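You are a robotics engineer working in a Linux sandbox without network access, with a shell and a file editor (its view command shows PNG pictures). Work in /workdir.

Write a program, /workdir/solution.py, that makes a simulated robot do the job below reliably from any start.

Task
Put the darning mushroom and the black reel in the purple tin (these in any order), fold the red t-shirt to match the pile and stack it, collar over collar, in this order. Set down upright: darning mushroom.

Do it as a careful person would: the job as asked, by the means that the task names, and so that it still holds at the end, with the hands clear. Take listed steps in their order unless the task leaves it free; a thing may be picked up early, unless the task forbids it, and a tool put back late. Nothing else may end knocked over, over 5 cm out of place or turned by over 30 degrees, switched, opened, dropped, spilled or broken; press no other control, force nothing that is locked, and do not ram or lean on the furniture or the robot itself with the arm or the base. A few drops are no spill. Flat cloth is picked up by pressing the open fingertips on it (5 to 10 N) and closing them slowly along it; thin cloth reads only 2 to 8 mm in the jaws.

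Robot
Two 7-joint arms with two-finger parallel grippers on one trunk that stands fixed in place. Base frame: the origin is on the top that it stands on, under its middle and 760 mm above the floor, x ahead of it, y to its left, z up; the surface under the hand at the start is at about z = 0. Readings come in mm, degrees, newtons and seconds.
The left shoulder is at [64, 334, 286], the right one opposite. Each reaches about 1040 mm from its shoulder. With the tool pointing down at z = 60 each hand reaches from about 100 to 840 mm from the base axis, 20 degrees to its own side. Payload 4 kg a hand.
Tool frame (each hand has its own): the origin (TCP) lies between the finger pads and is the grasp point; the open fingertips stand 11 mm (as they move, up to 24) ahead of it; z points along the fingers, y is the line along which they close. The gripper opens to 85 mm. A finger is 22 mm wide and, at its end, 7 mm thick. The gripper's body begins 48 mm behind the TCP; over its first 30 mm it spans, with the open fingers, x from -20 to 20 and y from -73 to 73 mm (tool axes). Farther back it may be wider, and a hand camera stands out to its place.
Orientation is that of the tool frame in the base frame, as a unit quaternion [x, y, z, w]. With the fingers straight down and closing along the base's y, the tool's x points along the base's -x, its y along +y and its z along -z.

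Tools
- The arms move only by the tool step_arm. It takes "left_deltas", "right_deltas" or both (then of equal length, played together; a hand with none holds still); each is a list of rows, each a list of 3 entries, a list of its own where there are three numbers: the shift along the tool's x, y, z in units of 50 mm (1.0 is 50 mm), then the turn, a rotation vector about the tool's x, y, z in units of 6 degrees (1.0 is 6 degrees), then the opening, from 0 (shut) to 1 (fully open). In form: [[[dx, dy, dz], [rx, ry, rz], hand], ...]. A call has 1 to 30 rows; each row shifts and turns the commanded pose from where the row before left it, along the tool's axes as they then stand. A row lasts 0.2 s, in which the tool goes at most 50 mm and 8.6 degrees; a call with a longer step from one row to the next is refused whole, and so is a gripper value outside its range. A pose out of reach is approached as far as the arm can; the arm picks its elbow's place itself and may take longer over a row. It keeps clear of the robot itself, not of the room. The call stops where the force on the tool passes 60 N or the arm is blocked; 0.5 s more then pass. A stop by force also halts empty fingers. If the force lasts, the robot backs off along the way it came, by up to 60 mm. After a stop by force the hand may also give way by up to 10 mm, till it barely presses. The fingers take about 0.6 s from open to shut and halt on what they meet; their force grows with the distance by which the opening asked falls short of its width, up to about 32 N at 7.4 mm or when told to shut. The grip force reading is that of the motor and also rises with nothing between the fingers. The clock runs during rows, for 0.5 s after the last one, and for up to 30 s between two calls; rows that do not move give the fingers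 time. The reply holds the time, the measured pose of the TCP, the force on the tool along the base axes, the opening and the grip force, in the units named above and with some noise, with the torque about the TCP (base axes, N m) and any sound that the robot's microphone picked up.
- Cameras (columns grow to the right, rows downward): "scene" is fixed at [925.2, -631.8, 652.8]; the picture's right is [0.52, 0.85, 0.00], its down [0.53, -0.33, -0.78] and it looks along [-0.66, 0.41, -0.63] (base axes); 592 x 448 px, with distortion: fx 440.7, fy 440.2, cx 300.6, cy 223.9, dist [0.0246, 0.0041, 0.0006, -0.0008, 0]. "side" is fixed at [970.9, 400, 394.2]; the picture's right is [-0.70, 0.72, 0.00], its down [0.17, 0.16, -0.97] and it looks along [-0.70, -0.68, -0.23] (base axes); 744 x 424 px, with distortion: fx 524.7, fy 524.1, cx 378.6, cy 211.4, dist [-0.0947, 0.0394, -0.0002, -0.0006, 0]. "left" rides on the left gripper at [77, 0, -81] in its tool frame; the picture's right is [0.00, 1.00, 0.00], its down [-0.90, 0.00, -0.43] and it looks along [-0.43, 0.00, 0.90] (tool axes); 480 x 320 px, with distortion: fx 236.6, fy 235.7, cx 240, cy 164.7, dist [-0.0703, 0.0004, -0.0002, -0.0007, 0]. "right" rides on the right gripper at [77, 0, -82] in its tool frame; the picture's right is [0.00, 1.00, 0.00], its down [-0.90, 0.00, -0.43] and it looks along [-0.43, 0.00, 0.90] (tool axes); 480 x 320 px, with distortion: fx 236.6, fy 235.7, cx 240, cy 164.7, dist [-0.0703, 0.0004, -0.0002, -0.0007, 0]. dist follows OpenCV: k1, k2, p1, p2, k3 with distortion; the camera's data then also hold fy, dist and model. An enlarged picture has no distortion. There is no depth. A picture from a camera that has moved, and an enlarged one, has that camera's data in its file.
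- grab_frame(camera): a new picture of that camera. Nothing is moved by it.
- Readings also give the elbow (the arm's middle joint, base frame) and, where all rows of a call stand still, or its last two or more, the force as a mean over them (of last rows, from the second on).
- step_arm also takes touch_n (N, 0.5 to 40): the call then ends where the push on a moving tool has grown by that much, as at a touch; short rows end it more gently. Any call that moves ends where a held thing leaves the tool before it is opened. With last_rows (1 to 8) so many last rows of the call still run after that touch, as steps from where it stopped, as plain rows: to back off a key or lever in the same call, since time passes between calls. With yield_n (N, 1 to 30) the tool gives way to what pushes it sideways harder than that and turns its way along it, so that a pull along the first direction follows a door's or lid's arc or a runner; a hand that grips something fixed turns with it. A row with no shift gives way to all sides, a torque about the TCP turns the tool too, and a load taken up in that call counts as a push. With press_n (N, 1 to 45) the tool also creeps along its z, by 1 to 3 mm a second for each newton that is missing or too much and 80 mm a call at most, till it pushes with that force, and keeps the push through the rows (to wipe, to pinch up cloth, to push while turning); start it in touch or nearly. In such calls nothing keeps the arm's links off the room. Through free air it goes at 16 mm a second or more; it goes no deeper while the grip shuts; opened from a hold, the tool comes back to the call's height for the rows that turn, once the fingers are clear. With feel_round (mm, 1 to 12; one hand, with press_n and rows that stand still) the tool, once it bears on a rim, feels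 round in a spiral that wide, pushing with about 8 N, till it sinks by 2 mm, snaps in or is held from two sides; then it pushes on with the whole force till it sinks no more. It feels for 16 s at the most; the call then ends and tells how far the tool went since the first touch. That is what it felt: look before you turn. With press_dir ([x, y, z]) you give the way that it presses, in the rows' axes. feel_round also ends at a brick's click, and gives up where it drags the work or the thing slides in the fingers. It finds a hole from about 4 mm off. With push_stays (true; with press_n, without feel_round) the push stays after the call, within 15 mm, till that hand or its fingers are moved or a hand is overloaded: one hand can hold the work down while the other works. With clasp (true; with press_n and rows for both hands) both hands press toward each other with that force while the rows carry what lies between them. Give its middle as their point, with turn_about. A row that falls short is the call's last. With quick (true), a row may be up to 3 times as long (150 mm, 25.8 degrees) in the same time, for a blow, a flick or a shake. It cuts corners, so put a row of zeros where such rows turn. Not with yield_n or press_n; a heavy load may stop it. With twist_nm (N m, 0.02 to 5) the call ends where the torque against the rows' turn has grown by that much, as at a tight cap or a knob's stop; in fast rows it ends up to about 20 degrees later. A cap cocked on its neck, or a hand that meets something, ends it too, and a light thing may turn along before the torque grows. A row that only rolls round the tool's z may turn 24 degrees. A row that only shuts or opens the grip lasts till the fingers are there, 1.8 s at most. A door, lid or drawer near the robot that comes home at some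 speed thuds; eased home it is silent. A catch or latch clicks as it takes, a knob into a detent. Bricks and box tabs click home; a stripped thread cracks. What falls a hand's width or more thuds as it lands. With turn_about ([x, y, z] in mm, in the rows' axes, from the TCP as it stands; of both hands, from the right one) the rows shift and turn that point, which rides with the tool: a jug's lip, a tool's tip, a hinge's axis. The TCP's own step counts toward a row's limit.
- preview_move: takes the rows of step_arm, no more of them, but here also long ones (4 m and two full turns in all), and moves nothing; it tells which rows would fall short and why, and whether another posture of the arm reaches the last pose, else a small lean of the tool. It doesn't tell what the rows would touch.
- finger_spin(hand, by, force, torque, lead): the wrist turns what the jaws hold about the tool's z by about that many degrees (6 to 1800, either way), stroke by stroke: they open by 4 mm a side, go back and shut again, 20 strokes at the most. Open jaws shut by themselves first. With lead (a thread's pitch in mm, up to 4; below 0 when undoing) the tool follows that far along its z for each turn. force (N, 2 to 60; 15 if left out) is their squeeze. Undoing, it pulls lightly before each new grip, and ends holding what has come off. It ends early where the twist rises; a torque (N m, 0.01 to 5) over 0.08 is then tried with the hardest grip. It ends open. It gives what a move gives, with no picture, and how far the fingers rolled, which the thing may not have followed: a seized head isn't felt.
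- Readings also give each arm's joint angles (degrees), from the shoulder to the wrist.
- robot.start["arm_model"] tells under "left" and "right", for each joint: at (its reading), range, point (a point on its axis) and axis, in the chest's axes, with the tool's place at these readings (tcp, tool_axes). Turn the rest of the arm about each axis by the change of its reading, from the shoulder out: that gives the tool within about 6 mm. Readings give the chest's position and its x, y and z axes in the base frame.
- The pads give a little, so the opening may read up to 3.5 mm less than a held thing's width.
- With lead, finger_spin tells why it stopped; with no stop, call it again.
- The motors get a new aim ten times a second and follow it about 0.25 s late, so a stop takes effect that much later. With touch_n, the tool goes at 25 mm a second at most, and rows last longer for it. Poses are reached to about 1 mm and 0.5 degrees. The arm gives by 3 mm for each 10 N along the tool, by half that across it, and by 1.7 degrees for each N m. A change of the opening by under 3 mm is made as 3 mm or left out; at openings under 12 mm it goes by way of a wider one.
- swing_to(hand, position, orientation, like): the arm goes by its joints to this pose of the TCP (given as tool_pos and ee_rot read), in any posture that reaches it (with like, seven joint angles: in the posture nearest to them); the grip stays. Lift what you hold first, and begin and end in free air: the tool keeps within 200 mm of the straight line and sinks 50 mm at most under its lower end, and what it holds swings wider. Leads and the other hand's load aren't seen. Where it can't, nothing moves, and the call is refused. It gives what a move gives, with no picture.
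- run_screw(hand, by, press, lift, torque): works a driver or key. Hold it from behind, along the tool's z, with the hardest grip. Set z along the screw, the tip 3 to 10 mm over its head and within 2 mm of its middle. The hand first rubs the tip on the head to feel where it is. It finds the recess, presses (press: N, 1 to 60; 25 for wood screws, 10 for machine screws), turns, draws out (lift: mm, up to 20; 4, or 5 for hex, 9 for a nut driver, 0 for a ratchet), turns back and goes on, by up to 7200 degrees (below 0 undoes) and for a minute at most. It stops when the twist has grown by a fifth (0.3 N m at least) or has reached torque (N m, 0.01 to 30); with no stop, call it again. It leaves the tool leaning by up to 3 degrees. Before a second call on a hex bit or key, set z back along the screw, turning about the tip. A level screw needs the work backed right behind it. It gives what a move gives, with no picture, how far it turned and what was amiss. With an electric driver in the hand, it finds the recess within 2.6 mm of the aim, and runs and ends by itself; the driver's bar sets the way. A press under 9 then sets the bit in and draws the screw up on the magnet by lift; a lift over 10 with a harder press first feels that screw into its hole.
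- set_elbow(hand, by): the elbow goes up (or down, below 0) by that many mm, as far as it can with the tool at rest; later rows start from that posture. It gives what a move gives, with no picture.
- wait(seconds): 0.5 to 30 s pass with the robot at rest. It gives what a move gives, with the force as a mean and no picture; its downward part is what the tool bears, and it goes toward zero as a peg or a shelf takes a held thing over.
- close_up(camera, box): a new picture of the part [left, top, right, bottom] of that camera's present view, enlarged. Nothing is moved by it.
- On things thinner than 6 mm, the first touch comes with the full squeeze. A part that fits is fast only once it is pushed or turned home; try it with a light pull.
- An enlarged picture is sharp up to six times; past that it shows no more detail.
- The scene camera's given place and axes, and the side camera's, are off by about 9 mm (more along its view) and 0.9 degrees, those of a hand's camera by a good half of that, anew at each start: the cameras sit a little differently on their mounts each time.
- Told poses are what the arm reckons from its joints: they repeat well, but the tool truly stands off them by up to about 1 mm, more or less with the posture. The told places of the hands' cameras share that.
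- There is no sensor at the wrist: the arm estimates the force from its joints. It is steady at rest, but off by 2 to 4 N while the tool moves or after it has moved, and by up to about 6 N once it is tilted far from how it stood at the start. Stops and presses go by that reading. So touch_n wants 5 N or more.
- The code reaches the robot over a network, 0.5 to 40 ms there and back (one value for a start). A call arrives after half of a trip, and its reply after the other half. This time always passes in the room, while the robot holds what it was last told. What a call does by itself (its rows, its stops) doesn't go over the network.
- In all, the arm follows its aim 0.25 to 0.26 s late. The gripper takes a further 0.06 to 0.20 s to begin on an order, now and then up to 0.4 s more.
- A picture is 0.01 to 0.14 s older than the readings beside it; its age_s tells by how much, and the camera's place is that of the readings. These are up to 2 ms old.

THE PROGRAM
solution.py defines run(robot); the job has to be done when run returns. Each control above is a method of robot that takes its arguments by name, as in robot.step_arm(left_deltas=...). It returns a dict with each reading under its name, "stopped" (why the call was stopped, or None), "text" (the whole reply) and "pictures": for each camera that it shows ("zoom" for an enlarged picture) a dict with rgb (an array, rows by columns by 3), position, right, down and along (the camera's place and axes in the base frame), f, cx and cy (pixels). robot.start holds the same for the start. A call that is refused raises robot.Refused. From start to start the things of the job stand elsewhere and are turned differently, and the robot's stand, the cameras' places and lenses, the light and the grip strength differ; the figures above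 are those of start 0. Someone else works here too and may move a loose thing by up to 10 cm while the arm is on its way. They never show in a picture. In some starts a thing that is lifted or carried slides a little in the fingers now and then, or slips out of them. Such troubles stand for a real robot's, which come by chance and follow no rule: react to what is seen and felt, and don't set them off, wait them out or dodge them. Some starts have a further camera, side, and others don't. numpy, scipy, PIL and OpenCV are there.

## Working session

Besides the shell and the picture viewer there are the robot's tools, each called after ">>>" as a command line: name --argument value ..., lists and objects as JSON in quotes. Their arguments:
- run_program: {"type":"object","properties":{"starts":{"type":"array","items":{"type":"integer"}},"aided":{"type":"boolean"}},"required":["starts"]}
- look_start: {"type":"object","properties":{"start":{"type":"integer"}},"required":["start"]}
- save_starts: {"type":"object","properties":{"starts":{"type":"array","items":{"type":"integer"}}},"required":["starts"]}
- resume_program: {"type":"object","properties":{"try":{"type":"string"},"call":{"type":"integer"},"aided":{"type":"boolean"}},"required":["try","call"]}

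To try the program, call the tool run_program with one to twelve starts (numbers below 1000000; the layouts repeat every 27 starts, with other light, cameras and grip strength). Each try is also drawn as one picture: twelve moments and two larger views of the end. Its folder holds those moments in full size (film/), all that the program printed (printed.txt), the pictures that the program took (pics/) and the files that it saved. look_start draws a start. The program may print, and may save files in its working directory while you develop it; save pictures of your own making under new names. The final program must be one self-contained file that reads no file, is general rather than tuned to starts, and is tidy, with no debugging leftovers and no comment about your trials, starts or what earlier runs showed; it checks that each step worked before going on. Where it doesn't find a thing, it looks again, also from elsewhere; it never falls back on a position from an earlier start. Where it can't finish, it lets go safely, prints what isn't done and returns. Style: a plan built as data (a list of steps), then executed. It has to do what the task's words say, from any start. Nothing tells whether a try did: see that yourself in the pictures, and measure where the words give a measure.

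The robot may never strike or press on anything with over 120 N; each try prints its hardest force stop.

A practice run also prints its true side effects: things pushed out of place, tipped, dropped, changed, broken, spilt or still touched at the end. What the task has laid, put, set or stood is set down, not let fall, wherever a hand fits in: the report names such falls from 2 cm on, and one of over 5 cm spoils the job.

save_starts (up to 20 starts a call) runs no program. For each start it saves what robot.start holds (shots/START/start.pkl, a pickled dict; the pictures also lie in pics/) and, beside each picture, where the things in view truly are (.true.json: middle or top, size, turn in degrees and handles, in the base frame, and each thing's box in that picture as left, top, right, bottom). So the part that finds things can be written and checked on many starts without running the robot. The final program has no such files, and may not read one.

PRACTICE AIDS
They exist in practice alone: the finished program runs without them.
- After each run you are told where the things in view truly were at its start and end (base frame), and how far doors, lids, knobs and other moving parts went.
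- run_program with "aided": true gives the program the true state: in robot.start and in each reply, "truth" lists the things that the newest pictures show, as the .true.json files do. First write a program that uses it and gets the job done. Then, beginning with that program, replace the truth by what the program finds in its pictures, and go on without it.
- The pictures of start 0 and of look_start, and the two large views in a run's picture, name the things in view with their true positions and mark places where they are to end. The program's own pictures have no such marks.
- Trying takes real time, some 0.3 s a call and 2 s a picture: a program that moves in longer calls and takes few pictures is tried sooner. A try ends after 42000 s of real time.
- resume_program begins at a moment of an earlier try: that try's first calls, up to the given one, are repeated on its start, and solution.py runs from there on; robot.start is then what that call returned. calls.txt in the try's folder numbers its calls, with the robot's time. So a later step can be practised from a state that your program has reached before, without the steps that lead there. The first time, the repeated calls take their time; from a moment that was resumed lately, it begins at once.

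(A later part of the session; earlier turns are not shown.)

```bash
cd /workdir; cat src/h_spread* src/f_desk*
```

```text
# ---------------------------------------------------------------- spreading the shirt

FURTHER_MOVE, STROKE, RUN_UP, MOST_MOVES = 5.0, 34.0, 100.0, 50
RELAY_PAIRS = [(a, b) for a, b in itertools.permutations(CORNERS, 2) if a[0] == b[0] or a[1] == b[1]]

# The ground that the laid cloth covers, behind and beside the held line.
LINE_SHAPE = mirrored([(-30, 0), (120, 55), (250, 70), (390, 70), (505, 30)])
LONG_SHAPE = mirrored([(-15, 0), (-15, 120), (0, 255), (110, 240), (220, 200), (330, 155), (330, 0)])
DEEP_SHAPE = mirrored([(-20, 60), (-10, 170), (120, 200), (250, 235), (350, 220), (430, 170), (430, 0)])
FLAT_SHAPE = np.r_[PATTERN, mirrored([(0, 50), (0, 105), (85, 158), (170, 158)])]


def corner_grip(corner, pair):
    """The way from a corner of a held pair to its pinch, and the pinch's inward direction, in the shirt's frame."""
    name, side = corner
    if name == "cuff":
        return INSET * CORNER_INWARD[corner], CORNER_INWARD[corner]
    if pair[0][0] == pair[1][0]:
        return np.array([INSET, -18.0 * side]), np.array([1.0, 0.0])
    return np.array([18.0, -INSET * side]), np.array([0.0, -side])


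def spots_of(pair, face):
    """Where two corners are pinched, in the frame of a shirt that lies face down (1) or face up (-1)."""
    return [(CORNERS[corner] + corner_grip(corner, pair)[0]) * [1, face] for corner in pair]


class Relay:
    """Laying the shirt flat by two of its corners, with a given face down."""

    def __init__(self, pair, face):
        self.pair, self.face = pair, face
        self.finishes = face == 1 and any(name == "hem" for name, _ in pair)
        left, right = spots_of(pair, face)
        middle, trailing = (left + right) / 2, left_of(unit(right - left))
        self.side = np.sign(trailing @ (SHIRT_MIDDLE - middle))
        self.held = Frame(middle, self.side * trailing)
        self.span, self.shape = norm(left - right), self.held.local(FLAT_SHAPE)

    def result(self, frames):
        """The shirt's frames after it has been laid from these frames of the held line."""
        origin, ahead = (frames.at(*self.held.local(np.array(point))) for point in ((0.0, 0.0), (1.0, 0.0)))
        return Frame(origin, ahead - origin)


class Placer:
    """Finds where on the desk the shirt can be laid so that the next moves are in reach."""

    def __init__(self, desk, hands):
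        self.desk, self.hands, self.planner = desk, hands, hands.planner
        self.relays = [Relay(pair, face) for pair in RELAY_PAIRS for face in (1, -1)]
        axes = toward(np.arange(0.0, 360, 10))
        self.frames = Frame(np.repeat(desk.places, len(axes), 0), np.tile(axes, (len(desk.places), 1)))
        self.samples = []
        self.sample_folds()
        self.rankings = self.rank_relays()

    @staticmethod
    def spaced(frames, cost, count, distance, angle):
        """The cheapest frames, with their costs, that differ by that distance or that angle."""
        cost, chosen = cost.copy(), []
        while len(chosen) < count and cost.min() < np.inf:
            best = Frame(frames.origin[cost.argmin()], frames.axis[cost.argmin()])
            chosen.append((cost.min(), best))
            cost[(norm(frames.origin - best.origin) < distance) & (frames.axis @ best.axis > toward(angle)[0])] = np.inf
        return chosen

    def layings(self, hands, span, side, shape, overhang, run_up=0.0):
        """The better frames for the held line, with cloth of this shape trailing along their axes, and their costs."""
        frames, depth = self.frames, shape[:, 0].max()

        def reach(along, z):
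            if len(hands) == 1:
                return self.planner.reach(hands[0], frames.at(along), z)
            return self.planner.reach_of_both(frames.at(along, side * span / 2), frames.at(along, -side * span / 2), z)

        cost = np.maximum(reach(0, 0), reach(*laying_profile(depth, run_up)[0]))
        keep = np.argsort(cost + self.desk.crowding(frames.at(depth * 0.9), 40))[:len(cost) // 5]
        frames, cost = Frame(frames.origin[keep], frames.axis[keep]), cost[keep]
        cost += np.max([self.desk.crowding(frames.at(u, v), overhang) for u, v in shape], 0)
        cost += 0.3 * np.max([self.desk.crowding(frames.at(u + 40 + 0.5 * run_up, v), 250)
                              for u, v in shape if u > depth / 2], 0)
        return frames, cost

    def rank(self, hands, span, side, shape, afterwards, overhang):
        frames, cost = self.layings(hands, span, side, shape, overhang)
        return self.spaced(frames, cost + afterwards(frames), 3, 70, 18)

    def side_cost(self, frames):
        """A cost for folding in the sides of a shirt that lies in these frames."""
        return np.max([self.planner.reach_of_either(frames.at(u, side * v))
                       + self.desk.crowding(frames.at(u, side * v), -5)
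                       for side in (1, -1) for u, v in ((10, 150), (325, 225), (430, 75))], 0)

    def end_cost(self, frame):
        """The cost of folding up the hem of a shirt in this frame and of stacking it."""
        top = NECK[0]
        hem, shoulders = ([(along, side * FOLD_HOLD) for side in (1, -1)] for along in (0, top - 7))
        moves = (self.hands.choose([move]) for move in (
            hem_move(frame, hem, top), stack_move(frame, shoulders, top / 2 - 8, top, self.desk)))
        return max(move.cost if move else 5 * FEASIBLE for move in moves)

    def sample_folds(self):
        """Rates the last moves in frames all over the desk, and then more densely among the better ones."""
        frames = self.frames
        ends = [self.planner.reach_of_both(frames.at(u, FOLD_HOLD), frames.at(u, -FOLD_HOLD)) for u in (20, 410)]
        turn = np.abs(wrap(heading(frames.axis) - heading(self.desk.pile.axis)))
        cost = self.side_cost(frames) + np.max(ends, 0) + over(turn - 60, 15)
        for count, distance, angle in ((60, 45, 15), (30, 30, 8), (20, 20, 8)):
            self.samples += [(self.end_cost(frame), frame) for _, frame in self.spaced(frames, cost, count, distance, angle)]
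            cost = self.folding_cost(frames)

    def folding_cost(self, frames):
        """A cost for folding and stacking a shirt that lies face down in these frames, from the samples around."""
        weights = np.array([np.exp(-(norm(frames.origin - frame.origin) / 30) ** 2
                                   - (norm(frames.axis - frame.axis) / 0.2) ** 2) for _, frame in self.samples])
        costs = np.array([cost for cost, _ in self.samples])
        return self.side_cost(frames) + (costs @ weights + 0.03 * 5 * FEASIBLE) / (weights.sum(0) + 0.03)

    def rank_relays(self):
        """The best frames for each relay, rated with all the moves that have to follow it till the shirt is folded."""
        layings, picks, costs = {}, {}, {}
        for relay in self.relays:
            layings[relay] = frames, cost = self.layings(HANDS, relay.span, relay.side, relay.shape, -10, RUN_UP)
            result = relay.result(frames)
            picks[relay] = {pair: self.planner.reach_of_both(*(result.at(*spot) for spot in spots_of(pair, relay.face)))
                            for pair in RELAY_PAIRS}
            costs[relay] = cost + (self.folding_cost(result) if relay.finishes else np.inf)
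        for _ in range(3):
            least = {relay: cost.min() for relay, cost in costs.items()}
            for relay, (_, cost) in layings.items():
                onward = np.min([picks[relay][other.pair] + least[other] for other in self.relays], 0)
                costs[relay] = np.minimum(costs[relay], cost + FURTHER_MOVE + onward)
        self.least_cost = min(cost.min() for cost in costs.values())
        return {relay: self.spaced(layings[relay][0], cost - self.least_cost, 4, 70, 18) for relay, cost in costs.items()}

    def line_frames(self, hand):
        def afterwards(frames):
            ends = frames.at(0), frames.at(460)
            return np.minimum(self.planner.reach_of_both(*ends), self.planner.reach_of_both(*ends[::-1]))
        if hand not in self.rankings:
            self.rankings[hand] = self.rank([hand], 0, 1, LINE_SHAPE, afterwards, -45)
        return self.rankings[hand]

    def sheet_frames(self, span, side, shape):
        def afterwards(frames):
            far = shape[:, 0].max() - 30
            return 0.4 * self.planner.reach_of_both(frames.at(far, side * 150), frames.at(far, -side * 150))
        if (span, side) not in self.rankings:
            self.rankings[span, side] = self.rank(HANDS, span, side, shape, afterwards, -30)
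        return self.rankings[span, side]


class Spreader:
    """Turns the heap into a flat shirt, face down, one looked-at move after the other."""

    def __init__(self, shirt):
        self.shirt, self.desk, self.hands = shirt, shirt.desk, shirt.hands
        self.placer = Placer(shirt.desk, shirt.hands)
        self.last, self.blind_lays, self.doubts, self.tried = None, 0, 0, []

    def laying(self, holds, span, side, shape, ranking, extra, relay=None):
        for cost, frame in ranking:
            course = laying_course(holds, span, frame, side, shape[:, 0].max(), RUN_UP if relay else 0)
            lift, top = (np.array(list(points.values()))[:, :2] for points, _ in course[:2])
            sweep = self.desk.crowding(np.r_[lift, (lift + top) / 2], 200).max()
            yield Move(holds, course, -STROKE * frame.axis, np.array([frame.at(u, v) for u, v in shape]), span,
                       0.7 * cost + extra + 0.3 * sweep, relay)

    def hold_at(self, tip):
        spot = tip.point + INSET * tip.inward
        return Hold(spot, tip.inward, 3, self.desk.level(spot))

    def usable(self, *tips):
        """Whether one hand can pinch this tip, or the left and the right hand these two."""
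        return all(self.desk.overhang(tip.point) < 5 for tip in tips) and (
            len(tips) == 1 or self.hands.planner.reach_of_both(*(tip.point for tip in tips)) < 14)

    def drags(self, cloth):
        """Hanging the shirt from one tip and drawing it out into a line."""
        tips = [tip for tip in cloth.tips() if self.usable(tip)][:4]
        if len(tips) < 2:
            others = (cloth.tip_at(point) for point in cloth.outline[::len(cloth.outline) // 6])
            tips += filter(self.usable, others)
        for tip, hand in itertools.product(tips, HANDS):
            yield from self.laying({hand: self.hold_at(tip)}, 0, 1, LINE_SHAPE, self.placer.line_frames(hand),
                                   40 * (tip.share - 0.2) + 0.5)

    def stretches(self, tips, extra):
        """Stretching the shirt between two tips, whichever corners they may be."""
        span, shape = (470, LONG_SHAPE) if norm(tips[0].point - tips[1].point) > 345 else (290, DEEP_SHAPE)
        for order, side in itertools.product(itertools.permutations(tips), (1, -1)):
            if self.usable(*order):
                holds = {hand: self.hold_at(tip) for hand, tip in zip(HANDS, order)}
                yield from self.laying(holds, span, side, shape, self.placer.sheet_frames(span, side, shape), extra)

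    def untanglings(self, cloth):
        """The two ends of a line; after a stretch, the tip that hung lowest and one of those that were held."""
        tips = cloth.tips()
        if self.last is None or len(tips) < 2 or self.blind_lays >= 3:
            return
        held = [pose[:2] for pose in self.last.path[-1].values()]
        near = [min(tips, key=lambda tip: norm(tip.point - spot) + 150 * tip.share) for spot in held]
        if len(held) == 1:
            far = max(tips, key=lambda tip: norm(tip.point - held[0]) - 200 * tip.share)
        else:
            line = Frame(held[0], unit(held[1] - held[0]))
            far = max(tips, key=lambda tip: abs(line.local(tip.point)[1]) - 500 * tip.share)
        for tip, thickness in zip(near, self.hands.thicknesses):
            if norm(tip.point - far.point) > (300 if len(held) == 1 else 170):
                yield from self.stretches((tip, far), 15 * tip.share + 0.8 * thickness - 7)

    def relayings(self, cloth, lie, frame, face):
        """Laying the shirt flat by two neighbouring corners that are in sight."""
        corners = cloth.corners(lie, frame)
        for relay in self.placer.relays:
            pair = [(name, side * face) for name, side in relay.pair]
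            if all(corner in corners for corner in pair) and self.usable(*(corners[corner] for corner in pair)):
                holds, doubt = {}, 2.0 * self.tried.count(set(relay.pair)) ** 2
                for hand, corner in zip(HANDS, pair):
                    tip, (offset, inward) = corners[corner], map(frame.turned, corner_grip(corner, pair))
                    holds[hand] = self.hold_at(tip)
                    if corner[0] == "hem" and cloth.distance(tip.point + offset) < -9:
                        holds[hand] = replace(holds[hand], spot=tip.point + offset, inward=inward)
                    doubt += over(norm(tip.point - frame.at(*CORNERS[corner])) - 15, 16)
                yield from self.laying(holds, relay.span + 12, relay.side, relay.shape, self.placer.rankings[relay],
                                       doubt, relay)

    def can_be_folded(self, cloth, frame):
        """Whether the shirt lies smooth and in reach; each refusal makes the next verdict milder."""
        cost = self.placer.side_cost(frame) + self.placer.end_cost(frame)
        self.doubts = min(self.doubts + 1, 8)
        return max(cloth.roughness(frame), cost / (2.6 * FEASIBLE)) < 0.8 + 0.08 * self.doubts

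    def spread(self):
        """Gives the frame of the flat shirt."""
        self.last = None
        while self.hands.moves_made < MOST_MOVES:
            cloth, move = self.shirt.look(), None
            lie, frame = cloth.recognise()
            if lie:
                face = self.last.relay.face if lie.folded and self.last and self.last.relay else 1
                if cloth.distance(frame.at(NAPE[0] - 30)) < 0 and self.shirt.shows_front(frame):
                    face = -1
                if face == 1 and not lie.folded and self.can_be_folded(cloth, frame):
                    self.tried = []
                    return frame
            untanglings, self.last = list(self.untanglings(cloth)), None
            if lie:
                move = self.shirt.handle(self.relayings(cloth, lie, frame, face), cloth, 6 * FEASIBLE)
                self.tried += [set(move.relay.pair)] if move else []
            if move is None:
                move = self.shirt.handle(untanglings, cloth, 3 * FEASIBLE)
                self.blind_lays += 1
            if move is None:
                move, self.blind_lays, self.tried = self.shirt.handle(self.drags(cloth), cloth, 8 * FEASIBLE), 0, []
            if move is None:
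                raise Trouble("the shirt lies out of reach")
            self.last = move
        raise Trouble("the shirt does not come to lie flat")


# ---------------------------------------------------------------- the desk

PILE_TOP, PILE_EDGE, PILE_RIM, PILE_AREA = 51.0, 42.0, 8.0, 40000.0
WORK_DEPTH, TALL_HEIGHT = 595.0, 220.0


class Desk:
    """The pile, with its axis from collar to bottom edge, and the free part of the table beside it."""

    def __init__(self, eyes, tin):
        self.eyes, self.tin = eyes, tin
        self.pile = self.pile_size = None
        self.shirt_place = eyes.search(is_red, 20, 0.2 * SHIRT_AREA)
        views = [self.find_pile(ring(eyes.search(is_yellow, PILE_TOP, PILE_AREA), 160))]
        across = self.pile.local(self.shirt_place)[1]
        for along in (-40, -290):
            strip = corners_of(Frame(self.pile.at(along, across), self.pile.axis), 330, 660)
            views.append(eyes.overlook(at_level(strip, 0), (520, 600))[1])
        self.sheet = Sheet(self.pile.at(-150, across), 800, 4.0)
        free = self.free_ground(views)
        self.clearances = self.sheet.distance(~free & (self.overhang(self.sheet.points) < -10))
        self.places = self.sheet.points[::6, ::6][free[::6, ::6]]

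    def find_pile(self, expected):
        hand, view, sheet, mask = self.eyes.inspect(is_yellow, PILE_EDGE, PILE_AREA, expected)
        frame, size = rectangle(sheet, opened(mask, 3))
        if not 0.75 < size.prod() / PILE_AREA < 1.3:
            raise Trouble("the pile is not seen clearly")
        close = self.eyes.close_up(hand, view, at_level(corners_of(frame, *size + 30), PILE_TOP))
        ends = [neckline(close, Frame(frame.at(way * (size[0] / 2 - 14)), way * frame.axis), PILE_TOP, is_yellow)
                for way in (1, -1)]
        self.pile, self.pile_size = Frame(frame.origin, frame.axis * np.sign(ends[1] - ends[0])), size + PILE_RIM
        return view

    def overhang(self, points):
        """How far points lie beyond the table, which is trusted only as far out as the pile's board reaches."""
        return dot(points - self.pile.origin, self.pile.axis) - (self.pile_size[0] / 2 + 26)

    def free_ground(self, views):
        sheet = self.sheet
        wood, plain, shirt = (np.zeros(sheet.points.shape[:2], bool) for _ in range(3))
        for view in views:
            rgb, seen = view.from_above(sheet, 0)
            for mask, match in zip((wood, plain, shirt), (*table_tops(rgb), is_red(rgb))):
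                mask |= match & seen
        shirt = sheet.distance(largest(opened(shirt, 2))) < 25
        blocked = sheet.fill(corners_of(self.pile, *self.pile_size + 30)) | (self.overhang(sheet.points) > 0)
        blocked |= sheet.distance(sheet.fill(corners_of(self.tin.frame, *TIN_SIZE))) < 28
        for centre, radius, _ in self.eyes.planner.columns:
            blocked |= norm(sheet.points - centre) < radius + 5
        plain = largest(opened(closed(plain, 1) & ~blocked, 3) | shirt)
        free = closed(opened(wood, 1) | plain, 3) & ~blocked
        labels = ndimage.label(~free)[0]
        specks = (np.bincount(labels.ravel()) * sheet.step ** 2 < 700)[labels]
        return largest(opened(free | specks, 12))

    def heights(self, points):
        """How high the things at these places may be; at the back of the desk they may be tall."""
        clearance, at_back = self.sheet.read(self.clearances, points), self.overhang(points) < -WORK_DEPTH
        return np.where(at_back & (clearance < 75), TALL_HEIGHT, CLUTTER_HEIGHT * (clearance < 25))

    def level(self, point):
        return PILE_TOP * (np.abs(self.pile.local(point)) < self.pile_size / 2 + 5).all()

    def crowding(self, points, overhang=0.0):
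        """A cost for cloth at these places."""
        return over(24 - self.sheet.read(self.clearances, points), 14) + over(self.overhang(points) - overhang, 12)
```

```bash
cd /workdir; cat src/c_sight* src/d_shirt*
```

```text
# ---------------------------------------------------------------- sight

class View:
    """A picture with its camera; `hidden` marks the pixels that the robot itself covers."""

    def __init__(self, picture, gains=1.0):
        self.rgb = (picture["rgb"] * gains).astype(np.float32)
        self.position = np.array(picture["position"], float)
        self.axes = np.array([picture[name] for name in ("right", "down", "along")], float)
        self.focal = np.array([picture["f"], picture.get("fy", picture["f"])], float)
        self.centre = np.array([picture["cx"], picture["cy"]], float)
        self.lens = np.array(picture.get("dist") if picture.get("dist") is not None else np.zeros(5), float)
        self.hidden = np.zeros(self.rgb.shape[:2], np.uint8)

    def project(self, points):
        """Pixels of points, far outside the picture for those that the lens does not see."""
        local = (points - self.position) @ self.axes.T
        depth = np.maximum(local[..., 2], 1.0)
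        x, y = local[..., 0] / depth, local[..., 1] / depth
        square = np.minimum(x * x + y * y, 2.5)
        k1, k2, p1, p2, k3 = self.lens
        scale = 1 + square * (k1 + square * (k2 + square * k3))
        bent = np.stack([x * scale + 2 * p1 * x * y + p2 * (square + 2 * x * x),
                         y * scale + p1 * (square + 2 * y * y) + 2 * p2 * x * y], -1)
        return (bent * self.focal + self.centre).clip(-4000, 4000)

    def hide_balls(self, balls, radii):
        height, width = self.hidden.shape
        pixels = np.stack(np.meshgrid(np.arange(1.5, width, 4), np.arange(1.5, height, 4)), -1)
        matrix = np.array([[self.focal[0], 0, self.centre[0]], [0, self.focal[1], self.centre[1]], [0, 0, 1]])
        flat = cv2.undistortPoints(pixels.reshape(-1, 1, 2), matrix, self.lens)[:, 0]
        offsets = balls - self.position
        along = (unit(np.c_[flat, np.ones(len(flat))] @ self.axes) @ offsets.T).clip(0)
        covered = (dot(offsets, offsets) - along ** 2 < radii ** 2).any(1).reshape(pixels.shape[:2])
        self.hidden |= cv2.resize(covered.astype(np.uint8), (width, height), interpolation=cv2.INTER_NEAREST)

    def hide_fingers(self, pose):
        half, tip = pose[GAP] / 2, finger_length(pose[GAP])
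        for side in (1, -1):
            corners = np.array([(x * width, side * y, z) for x in (1, -1) for width, y, z in (
                (14, half - 3, tip + 4), (14, half + 12, tip + 4), (15, half - 3, tip - 42),
                (17, half + 24, tip - 36), (22, 0, -52), (22, 76, -45), (22, 76, -75), (22, 0, -75))])
            pixels = self.project(tcp_of(pose) + corners @ axes_of(pose).T)
            cv2.fillConvexPoly(self.hidden, cv2.convexHull(pixels.astype(np.int32)), 1)

    def from_above(self, sheet, z):
        """The picture laid on the level z, and where that level is in sight."""
        pixels = self.project(np.dstack([sheet.points, np.full(sheet.points.shape[:2], z)])).astype(np.float32)
        seen = cv2.remap(1 - self.hidden, pixels, None, cv2.INTER_NEAREST, borderValue=0) > 0
        return cv2.remap(self.rgb, pixels, None, cv2.INTER_LINEAR, borderMode=cv2.BORDER_REPLICATE), seen


def tints(rgb):
    """Log ratios red to green and green to blue, and the brightness."""
    smooth = cv2.GaussianBlur(rgb.astype(np.float32), (0, 0), 0.8) + 3
    log = np.log(smooth)
    return log[..., 0] - log[..., 1], log[..., 1] - log[..., 2], smooth.max(-1)


def between(value, low, high):
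    return (value > low) & (value < high)


def white_gains(rgb):
    """Gains for red, green and blue that make the greyish parts of a picture grey."""
    warm, yellow, bright = tints(rgb)
    greyish = between(warm, -0.16, 0.2) & between(yellow, -0.16, 0.24) & (bright > 45)
    return np.exp([-np.median(warm[greyish]), 0, np.median(yellow[greyish])]) if greyish.any() else 1.0


def is_red(rgb):
    warm, yellow, bright = tints(rgb)
    return (warm > 0.48) & between(yellow, -0.2, 0.46) & (bright > 24)


def is_purple(rgb):
    warm, yellow, _ = tints(rgb)
    return (warm > 0.15) & (yellow < -0.45)


def is_yellow(rgb):
    warm, yellow, bright = tints(rgb)
    return between(warm, -0.02, 0.25) & between(yellow, 0.5, 1.15) & (bright > 0.55 * np.median(bright))


def is_pale_wood(rgb):
    warm, yellow, bright = tints(rgb)
    return between(warm, 0.12, 0.42) & between(yellow, 0.1, 0.46) & (bright > 25)


def table_tops(rgb):
    """Masks of the two kinds of table top: brown wood and plain grey."""
    warm, yellow, bright = tints(rgb)
    wood = between(warm, 0.26, 0.8) & (yellow > 0.62)
    return wood, between(warm, -0.1, 0.22) & between(yellow, -0.12, 0.36) & (bright > 0.45 * np.median(bright))


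def largest(mask):
    labels, count = ndimage.label(mask)
    return labels == 1 + np.bincount(labels.ravel())[1:].argmax() if count else mask


def disc(radius):
    return cv2.getStructuringElement(cv2.MORPH_ELLIPSE, (2 * int(radius) + 1,) * 2)


def opened(mask, radius):
    return cv2.morphologyEx(mask.astype(np.uint8), cv2.MORPH_OPEN, disc(radius)) > 0


def closed(mask, radius):
    return cv2.morphologyEx(mask.astype(np.uint8), cv2.MORPH_CLOSE, disc(radius)) > 0


def silhouette(views, sheet, z, colour):
    """The largest shape of that colour on the level z; each view fills in what those before it do not see."""
    mask = np.zeros(sheet.points.shape[:2], bool)
    known = mask.copy()
    for view in views:
        rgb, seen = view.from_above(sheet, z)
        mask |= colour(rgb) & seen & ~known
        known |= seen
    return ndimage.binary_fill_holes(largest(opened(mask, 1))), known


def rectangle(sheet, mask):
    """The frame of the smallest rectangle round a mask, with its axis along the longer side, and its size."""
    centre, size, angle = cv2.minAreaRect(sheet.points[mask].astype(np.float32))
    return Frame(np.array(centre), toward(angle + 90 * (size[1] > size[0]))), np.array([max(size), min(size)])


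def convex_hull(points):
    return cv2.convexHull(points.astype(np.float32))[:, 0]


def corners_of(frame, length, width):
    return np.array([frame.at(u * length / 2, v * width / 2) for u, v in ((1, 1), (-1, 1), (-1, -1), (1, -1))])


def camera_offset(views, gaps, pose):
    """How far a hand's camera sits from its told place, in tool axes, by two views of the fingers at these gaps."""
    probes = np.array([
        (11, side * (gap / 2 + across), finger_length(gap) - back, inside)
        for gap in gaps for side in (1, -1) for inside in (1, -1) for place in (1, 2.5, 4, 5.5)
        for depth in (0.6, 1.7, 3.2) for across, back in ((place, inside * depth), (7 - inside * depth, place))])
    change = np.log(views[0].rgb + 12) - np.log(views[1].rgb + 12)
    change = cv2.GaussianBlur(change - np.median(change[:150], (0, 1)), (0, 0), 0.6)
    fingers, axes = cv2.GaussianBlur((norm(change) / 0.42).clip(0, 1), (0, 0), 0.7), axes_of(pose)

    def misfit(offset):
        pixels = views[0].project(tcp_of(pose) + (probes[:, :3] - offset[..., None, :]) @ axes.T)
        return -ndimage.map_coordinates(fingers, np.moveaxis(pixels[..., ::-1], -1, 0), order=1) @ probes[:, 3]

    offsets = np.array(list(itertools.product(np.arange(-22.5, 23, 1.5), repeat=3)))
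    guess = offsets[np.concatenate([misfit(part) for part in np.array_split(offsets, 31)]).argmin()]
    fit = optimize.minimize(misfit, guess, method="Nelder-Mead",
                            options={"initial_simplex": guess + np.r_[np.zeros((1, 3)), np.eye(3)], "xatol": 0.05})
    return fit.x if -fit.fun > 0.1 * len(probes) else np.zeros(3)


class Eyes:
    """Takes pictures, and brings a hand's camera to where it sees well."""

    def __init__(self, robot, arms):
        self.robot, self.arms, self.planner = robot, arms, arms.planner
        self.fixed = [camera for camera in robot.start["pictures"] if camera not in HANDS]
        self.gains = {camera: white_gains(picture["rgb"]) for camera, picture in robot.start["pictures"].items()}
        self.offsets, self.mounts = {hand: np.zeros(3) for hand in HANDS}, {}

    def calibrate(self):
        """Finds where each hand's camera sits by watching its own fingers close."""
        views, gaps = [], []
        for gap in (OPEN, 40):
            self.arms.shift(HANDS, gap=gap, rows=2)
            self.arms.shift(HANDS, gap=gap)
            views.append({hand: self.view(hand) for hand in HANDS})
            gaps.append({hand: self.arms.gap(hand) for hand in HANDS})
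        for hand in HANDS:
            view, pose = views[1][hand], self.arms.now(hand)
            offset = camera_offset([both[hand] for both in views], [both[hand] for both in gaps], pose)
            self.offsets[hand] += offset
            self.mounts[hand] = (view.position - pose[:3]) @ axes_of(pose) + offset, view.axes @ axes_of(pose)

    def view(self, camera):
        return self.prepared(camera, self.robot.grab_frame(camera=camera)["pictures"][camera])

    def close_up(self, camera, view, points):
        """An enlarged picture of the part of a view that holds these points."""
        pixels, size = view.project(points), np.array(view.rgb.shape[1::-1])
        half = np.clip((np.ptp(pixels, axis=0) / size).max(), 1 / 6, 0.98) * size / 2
        middle = np.clip((pixels.min(0) + pixels.max(0)) / 2, half, size - half)
        box = [int(value) for value in np.r_[middle - half, middle + half]]
        return self.prepared(camera, self.robot.close_up(camera=camera, box=box)["pictures"]["zoom"])

    def prepared(self, camera, picture):
        view = View(picture, self.gains[camera])
        if camera in HANDS:
            view.position += axes_of(self.arms.now(camera)) @ self.offsets[camera]
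        for hand in HANDS:
            pose, first = self.arms.now(hand), len(HAND_BALLS) * (hand == camera)
            view.hide_balls(self.planner.balls(hand, pose)[first:], RADII[first:])
            if hand == camera:
                view.hide_fingers(moved(pose, gap=self.arms.gap(hand)))
        return view

    def vantages(self, hand, points, heights):
        """For each yaw, the cost and the pose that sees these points best."""
        (mount, lens), centre, now = self.mounts[hand], points.mean(0), self.arms.pose[hand]
        rays = np.array([np.r_[radius * toward(angle), -height] for height in heights
                         for radius in (0, 60, 130, 210, 300) for angle in np.arange(0, 360, 30 if radius else 360)])
        leans = unit(rays[:, :2]) * np.degrees(np.arctan2(norm(rays[:, :2]), -rays[:, 2]))[:, None]
        for yaw in self.planner.bearing(hand, centre) + np.arange(-105, 106, 15):
            tilts = leans + 13 * toward(yaw)
            axes = tool_axes(yaw, tilts)
            aim = Aim(centre - rays - axes @ mount, yaw, max(now[GAP], 40), tilts, tilts)
            local = (points - centre + rays[:, None]) @ axes @ lens.T
            column, row = local[..., 0] / local[..., 2], local[..., 1] / local[..., 2]
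            unseen = (np.abs(column) - 0.9).clip(0) + (-row - 0.62).clip(0) + (row - 0.14).clip(0)
            _, balls, cost = self.planner.options(hand, aim)
            cost += over(200 - norm(balls[..., :2] - self.planner.shoulder[other_hand(hand)][:2]).min(1), 50)
            cost = (cost + 80 * unseen.mean(1) + (norm(leans) / 22) ** 2
                    - rays[:, 2] / 150 + norm(aim.point - now[:3]) / 900 + abs(yaw - now[YAW]) / 200)
            yield cost.min(), hand, aim.pose(tilts, cost.argmin())

    def overlook(self, points, heights):
        """Moves the better hand over these points; gives the hand and its view."""
        _, hand, pose = min((option for hand in HANDS for option in self.vantages(hand, points, heights)),
                            key=lambda option: option[0])
        camera = pose[:3] + axes_of(pose) @ self.mounts[hand][0]
        sight = np.concatenate([points + share * (camera - points) for share in np.arange(0.2, 1, 0.1)])
        with suppress(Shortfall):
            self.arms.travel({hand: pose}, sight=sight)
        return hand, self.view(hand)

    def search(self, colour, z, area):
        """The rough place of a coloured thing of about that area, from where the cameras are or from elsewhere."""
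        sheet = Sheet((400, 0), 700, 5.0)
        places = itertools.product((350, 620), (0, -330, 330))
        for view in itertools.chain(map(self.view, self.fixed[:1] + list(HANDS)), (
                self.overlook(at_level(ring(np.array(place), 200), 0), (560,))[1] for place in places)):
            mask = silhouette([view], sheet, z, colour)[0]
            if sheet.area(mask) > 0.35 * area:
                return sheet.points[mask].mean(0)
        raise Trouble("a thing of the job is nowhere to be seen")

    def inspect(self, colour, z, area, expected, heights=(360, 440, 520, 600)):
        """The whole shape of a coloured thing from above: the hand that saw it, its view, the raster and the mask."""
        for attempt in range(4):
            centre = (expected.min(0) + expected.max(0)) / 2
            hand, view = self.overlook(at_level(expected + (30 + 15 * attempt) * unit(expected - centre), z), heights)
            sheet = Sheet(centre, 440, 2.0)
            mask, known = silhouette([view], sheet, z, colour)
            if sheet.area(mask) < 0.3 * area:
                expected = ring(self.search(colour, z, area), 150)
            elif attempt == 3 or known[ndimage.binary_dilation(mask, iterations=4)].all():
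                return hand, view, sheet, mask
            else:
                outline = sheet.outline(mask)
                expected = outline[::len(outline) // 14]
        raise Trouble("a thing of the job is nowhere to be seen")


def at_level(points, z):
    return np.c_[points, np.full(len(points), z)]


def ring(centre, radius, count=10):
    return centre + radius * toward(np.arange(count) * 360 / count)


# ---------------------------------------------------------------- the shirt

def mirrored(half):
    half = np.array(half, float)
    return np.r_[half, half[::-1] * [1, -1]]


# Landmarks of one half of the flat shirt: along it from the hem, and across from its middle.
HEM, ARMPIT, CUFF_FOOT, CUFF_TOP = (0, 158), (266, 160), (256, 200), (335, 248)
SHOULDER, NECK, NAPE = (392, 165), (440, 54), (423, 0)
PATTERN = mirrored([HEM, ARMPIT, CUFF_FOOT, CUFF_TOP, SHOULDER, NECK, (426, 28), NAPE])
TUCKED_PATTERN = mirrored([(22, 150), (266, 154), (266, 182), (355, 186), (384, 160), (434, 54), (420, 28)])
PATTERN_SHEET = Sheet((200, 0), 520, 2.0)
SHIRT_AREA = PATTERN_SHEET.area(PATTERN_SHEET.fill(PATTERN))
SHIRT_MIDDLE = np.array([230.0, 0.0])
CORNERS = {(name, side): np.array(place, float) * [1, side]
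           for name, place in (("hem", HEM), ("cuff", CUFF_TOP)) for side in (1, -1)}
CORNER_INWARD = {(name, side): unit(way) * [1, side]
                 for name, way in (("hem", (1, -1)), ("cuff", (-0.1, -1))) for side in (1, -1)}


class Lie:
    """A way for the shirt to lie: flat, or with all that is beyond a fold turned in, and its sleeves out or tucked."""

    def __init__(self, fold=None, side=1):
        sheet, self.folded = PATTERN_SHEET, fold is not None
        beyond = np.full(sheet.points.shape[:2], -np.inf)
        if self.folded:
            start, end = np.array(fold, float)
            beyond = Frame(start, unit(end - start)).local(sheet.points * [1, side])[..., 1]
        most, least = sheet.fill(PATTERN) & (beyond < 10), sheet.fill(TUCKED_PATTERN) & (beyond < -10)
        self.errors = np.maximum(sheet.distance(most), -sheet.distance(least)).clip(0, 30)
        self.middle = sheet.points[most].mean(0)
        self.corners = [corner for corner, place in CORNERS.items() if sheet.read(beyond, place) < 45]

    def misfit(self, frame, points):
        return PATTERN_SHEET.read(self.errors, frame.local(points)).mean(-1) + 0.5 * self.folded


SHOULDER_FOLDS = [((along, 200), (along, -200)) for along in (320, 350, 385)]
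SLANTING_FOLDS = [((0, -150), (325, 225)), ((0, -150), (190, 160)), ((0, 165), (430, 95))]
LIES = [Lie()] + [Lie(fold) for fold in SHOULDER_FOLDS] + [Lie(fold, side) for fold in SLANTING_FOLDS for side in (1, -1)]


@dataclass
class Tip:
    """A place on the cloth's outline; `share` is how much of the ground around it is cloth."""
    point: np.ndarray
    inward: np.ndarray
    share: float


class Cloth:
    """The shirt as seen from above."""

    def __init__(self, sheet, mask, rgb):
        self.sheet, self.mask, self.rgb = sheet, mask, rgb
        self.points = sheet.points[mask]
        self.centre = self.points.mean(0)
        self.outline = sheet.outline(mask)
        self.spread = sheet.area(mask) / SHIRT_AREA
        self.distances = sheet.distance(mask)

    def distance(self, points):
        return self.sheet.read(self.distances, points)

    def tip_at(self, point, radius=35.0):
        around = self.points[norm(self.points - point) < radius]
        return Tip(point, unit(around.mean(0) - point), len(around) * self.sheet.step ** 2 / (np.pi * radius ** 2))

    def tips(self):
        """The corners of the outline, the sharpest first."""
        around = disc(35 / self.sheet.step).astype(np.float32)
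        share = self.sheet.read(cv2.filter2D(self.mask.astype(np.float32), -1, around / around.sum()), self.outline)
        tips = []
        for index in np.argsort(share):
            if (share[index] < 0.45 or not tips) and all(norm(self.outline[index] - tip.point) > 45 for tip in tips):
                tips.append(self.tip_at(self.outline[index]))
        return tips

    def fit(self, lie):
        """The misfit and the frame with which that lie explains the outline best."""
        points = self.outline[::max(1, len(self.outline) // 140)]

        def misfit(middle, angle):
            return lie.misfit(Frame(Frame(middle[..., None, :], toward(angle)).at(*-lie.middle), toward(angle)), points)

        middles = self.centre + list(itertools.product(np.arange(-24.0, 25, 8), repeat=2))
        angles = np.arange(0.0, 360, 5)
        costs = np.array([misfit(middles, angle) for angle in angles])
        guesses = [np.r_[middles[costs[k].argmin()], angles[k]] for k in np.argsort(costs.min(1))[:2]]
        best = min((optimize.minimize(lambda p: misfit(p[:2], p[2]), guess, method="Nelder-Mead", options={
            "initial_simplex": guess + np.r_[np.zeros((1, 3)), np.diag([6.0, 6.0, 2.0])], "xatol": 0.3, "fatol": 1e-2})
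            for guess in guesses), key=lambda fit: fit.fun)
        return best.fun, Frame(Frame(best.x[:2], toward(best.x[2])).at(*-lie.middle), toward(best.x[2]))

    def recognise(self):
        """The lie that explains the outline best and its frame, or None for both."""
        fits = [(*self.fit(lie), lie) for lie in LIES] if self.spread > 0.5 else []
        misfit, frame, lie = min(fits, key=lambda fit: fit[0], default=(np.inf, None, None))
        return (lie, frame) if misfit < 9.5 else (None, None)

    def corners(self, lie, frame):
        """The tips that lie where the shirt has its corners."""
        found, tips = {}, self.tips()
        for corner in lie.corners:
            place, inward = frame.at(*CORNERS[corner]), frame.turned(CORNER_INWARD[corner])
            near = [tip for tip in tips if norm(tip.point - place) < 62 and tip.inward @ inward > 0.5]
            if near:
                found[corner] = min(near, key=lambda tip: norm(tip.point - place) + 200 * tip.share)
        return found

    def ridges(self):
        """The share of the cloth that is lighter or darker than its surroundings."""
        light, inside = np.log(self.rgb.sum(-1) + 9), (self.distances < -4).astype(np.float32)
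        fine, coarse = (cv2.GaussianBlur(light * inside, (0, 0), blur)
                        / cv2.GaussianBlur(inside, (0, 0), blur).clip(1e-3) for blur in (2, 15))
        return (np.abs(fine - coarse)[self.distances < -12] > 0.08).mean()

    def roughness(self, frame):
        """Under 1 for a shirt that lies flat and smooth in this frame."""
        errors = PATTERN_SHEET.read(LIES[0].errors, frame.local(self.outline))
        return max(errors.mean() / 2, np.percentile(errors, 96) / 13, self.ridges() / 0.24)

    def extent(self, frame):
        """The least and the greatest place that the cloth covers along and across a frame."""
        return np.percentile(frame.local(self.outline), [1, 99], axis=0)


def neckline(view, nape, z, colour):
    """How clearly a close view shows the seam of a front neckline behind this frame, which points out of the neck."""
    sheet = Sheet(nape.at(-35), 130, 1.0)
    rgb, seen = view.from_above(sheet, z)
    light = cv2.GaussianBlur(np.log(rgb.sum(-1) + 9), (0, 0), 1.1)
    inside = sheet.distance(ndimage.binary_fill_holes(closed(colour(rgb), 3)) & seen) < -22

    def shifted(image, by):
        return cv2.warpAffine(image, np.c_[np.eye(2), -by[::-1]], image.shape, borderMode=cv2.BORDER_REPLICATE)

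    normals, seams = toward(heading(-nape.axis) + np.arange(-50, 51, 25)), []
    for normal in normals:
        smooth = np.mean([shifted(light, along * left_of(normal)) for along in np.arange(-9, 10, 1.5)], 0)
        seam = np.minimum(shifted(smooth, 5 * normal), shifted(smooth, -5 * normal)) - smooth
        seams.append(ndimage.maximum_filter(seam * inside, 7))
    near = norm(sheet.points - nape.at(-50)) < 42
    arcs = ([shifted(seam, radius * (normal + nape.axis)) for seam, normal in zip(seams, normals)]
            for radius in (38, 46, 55, 66))
    return max(np.sort(arc, 0)[1][near].max() for arc in arcs)
```

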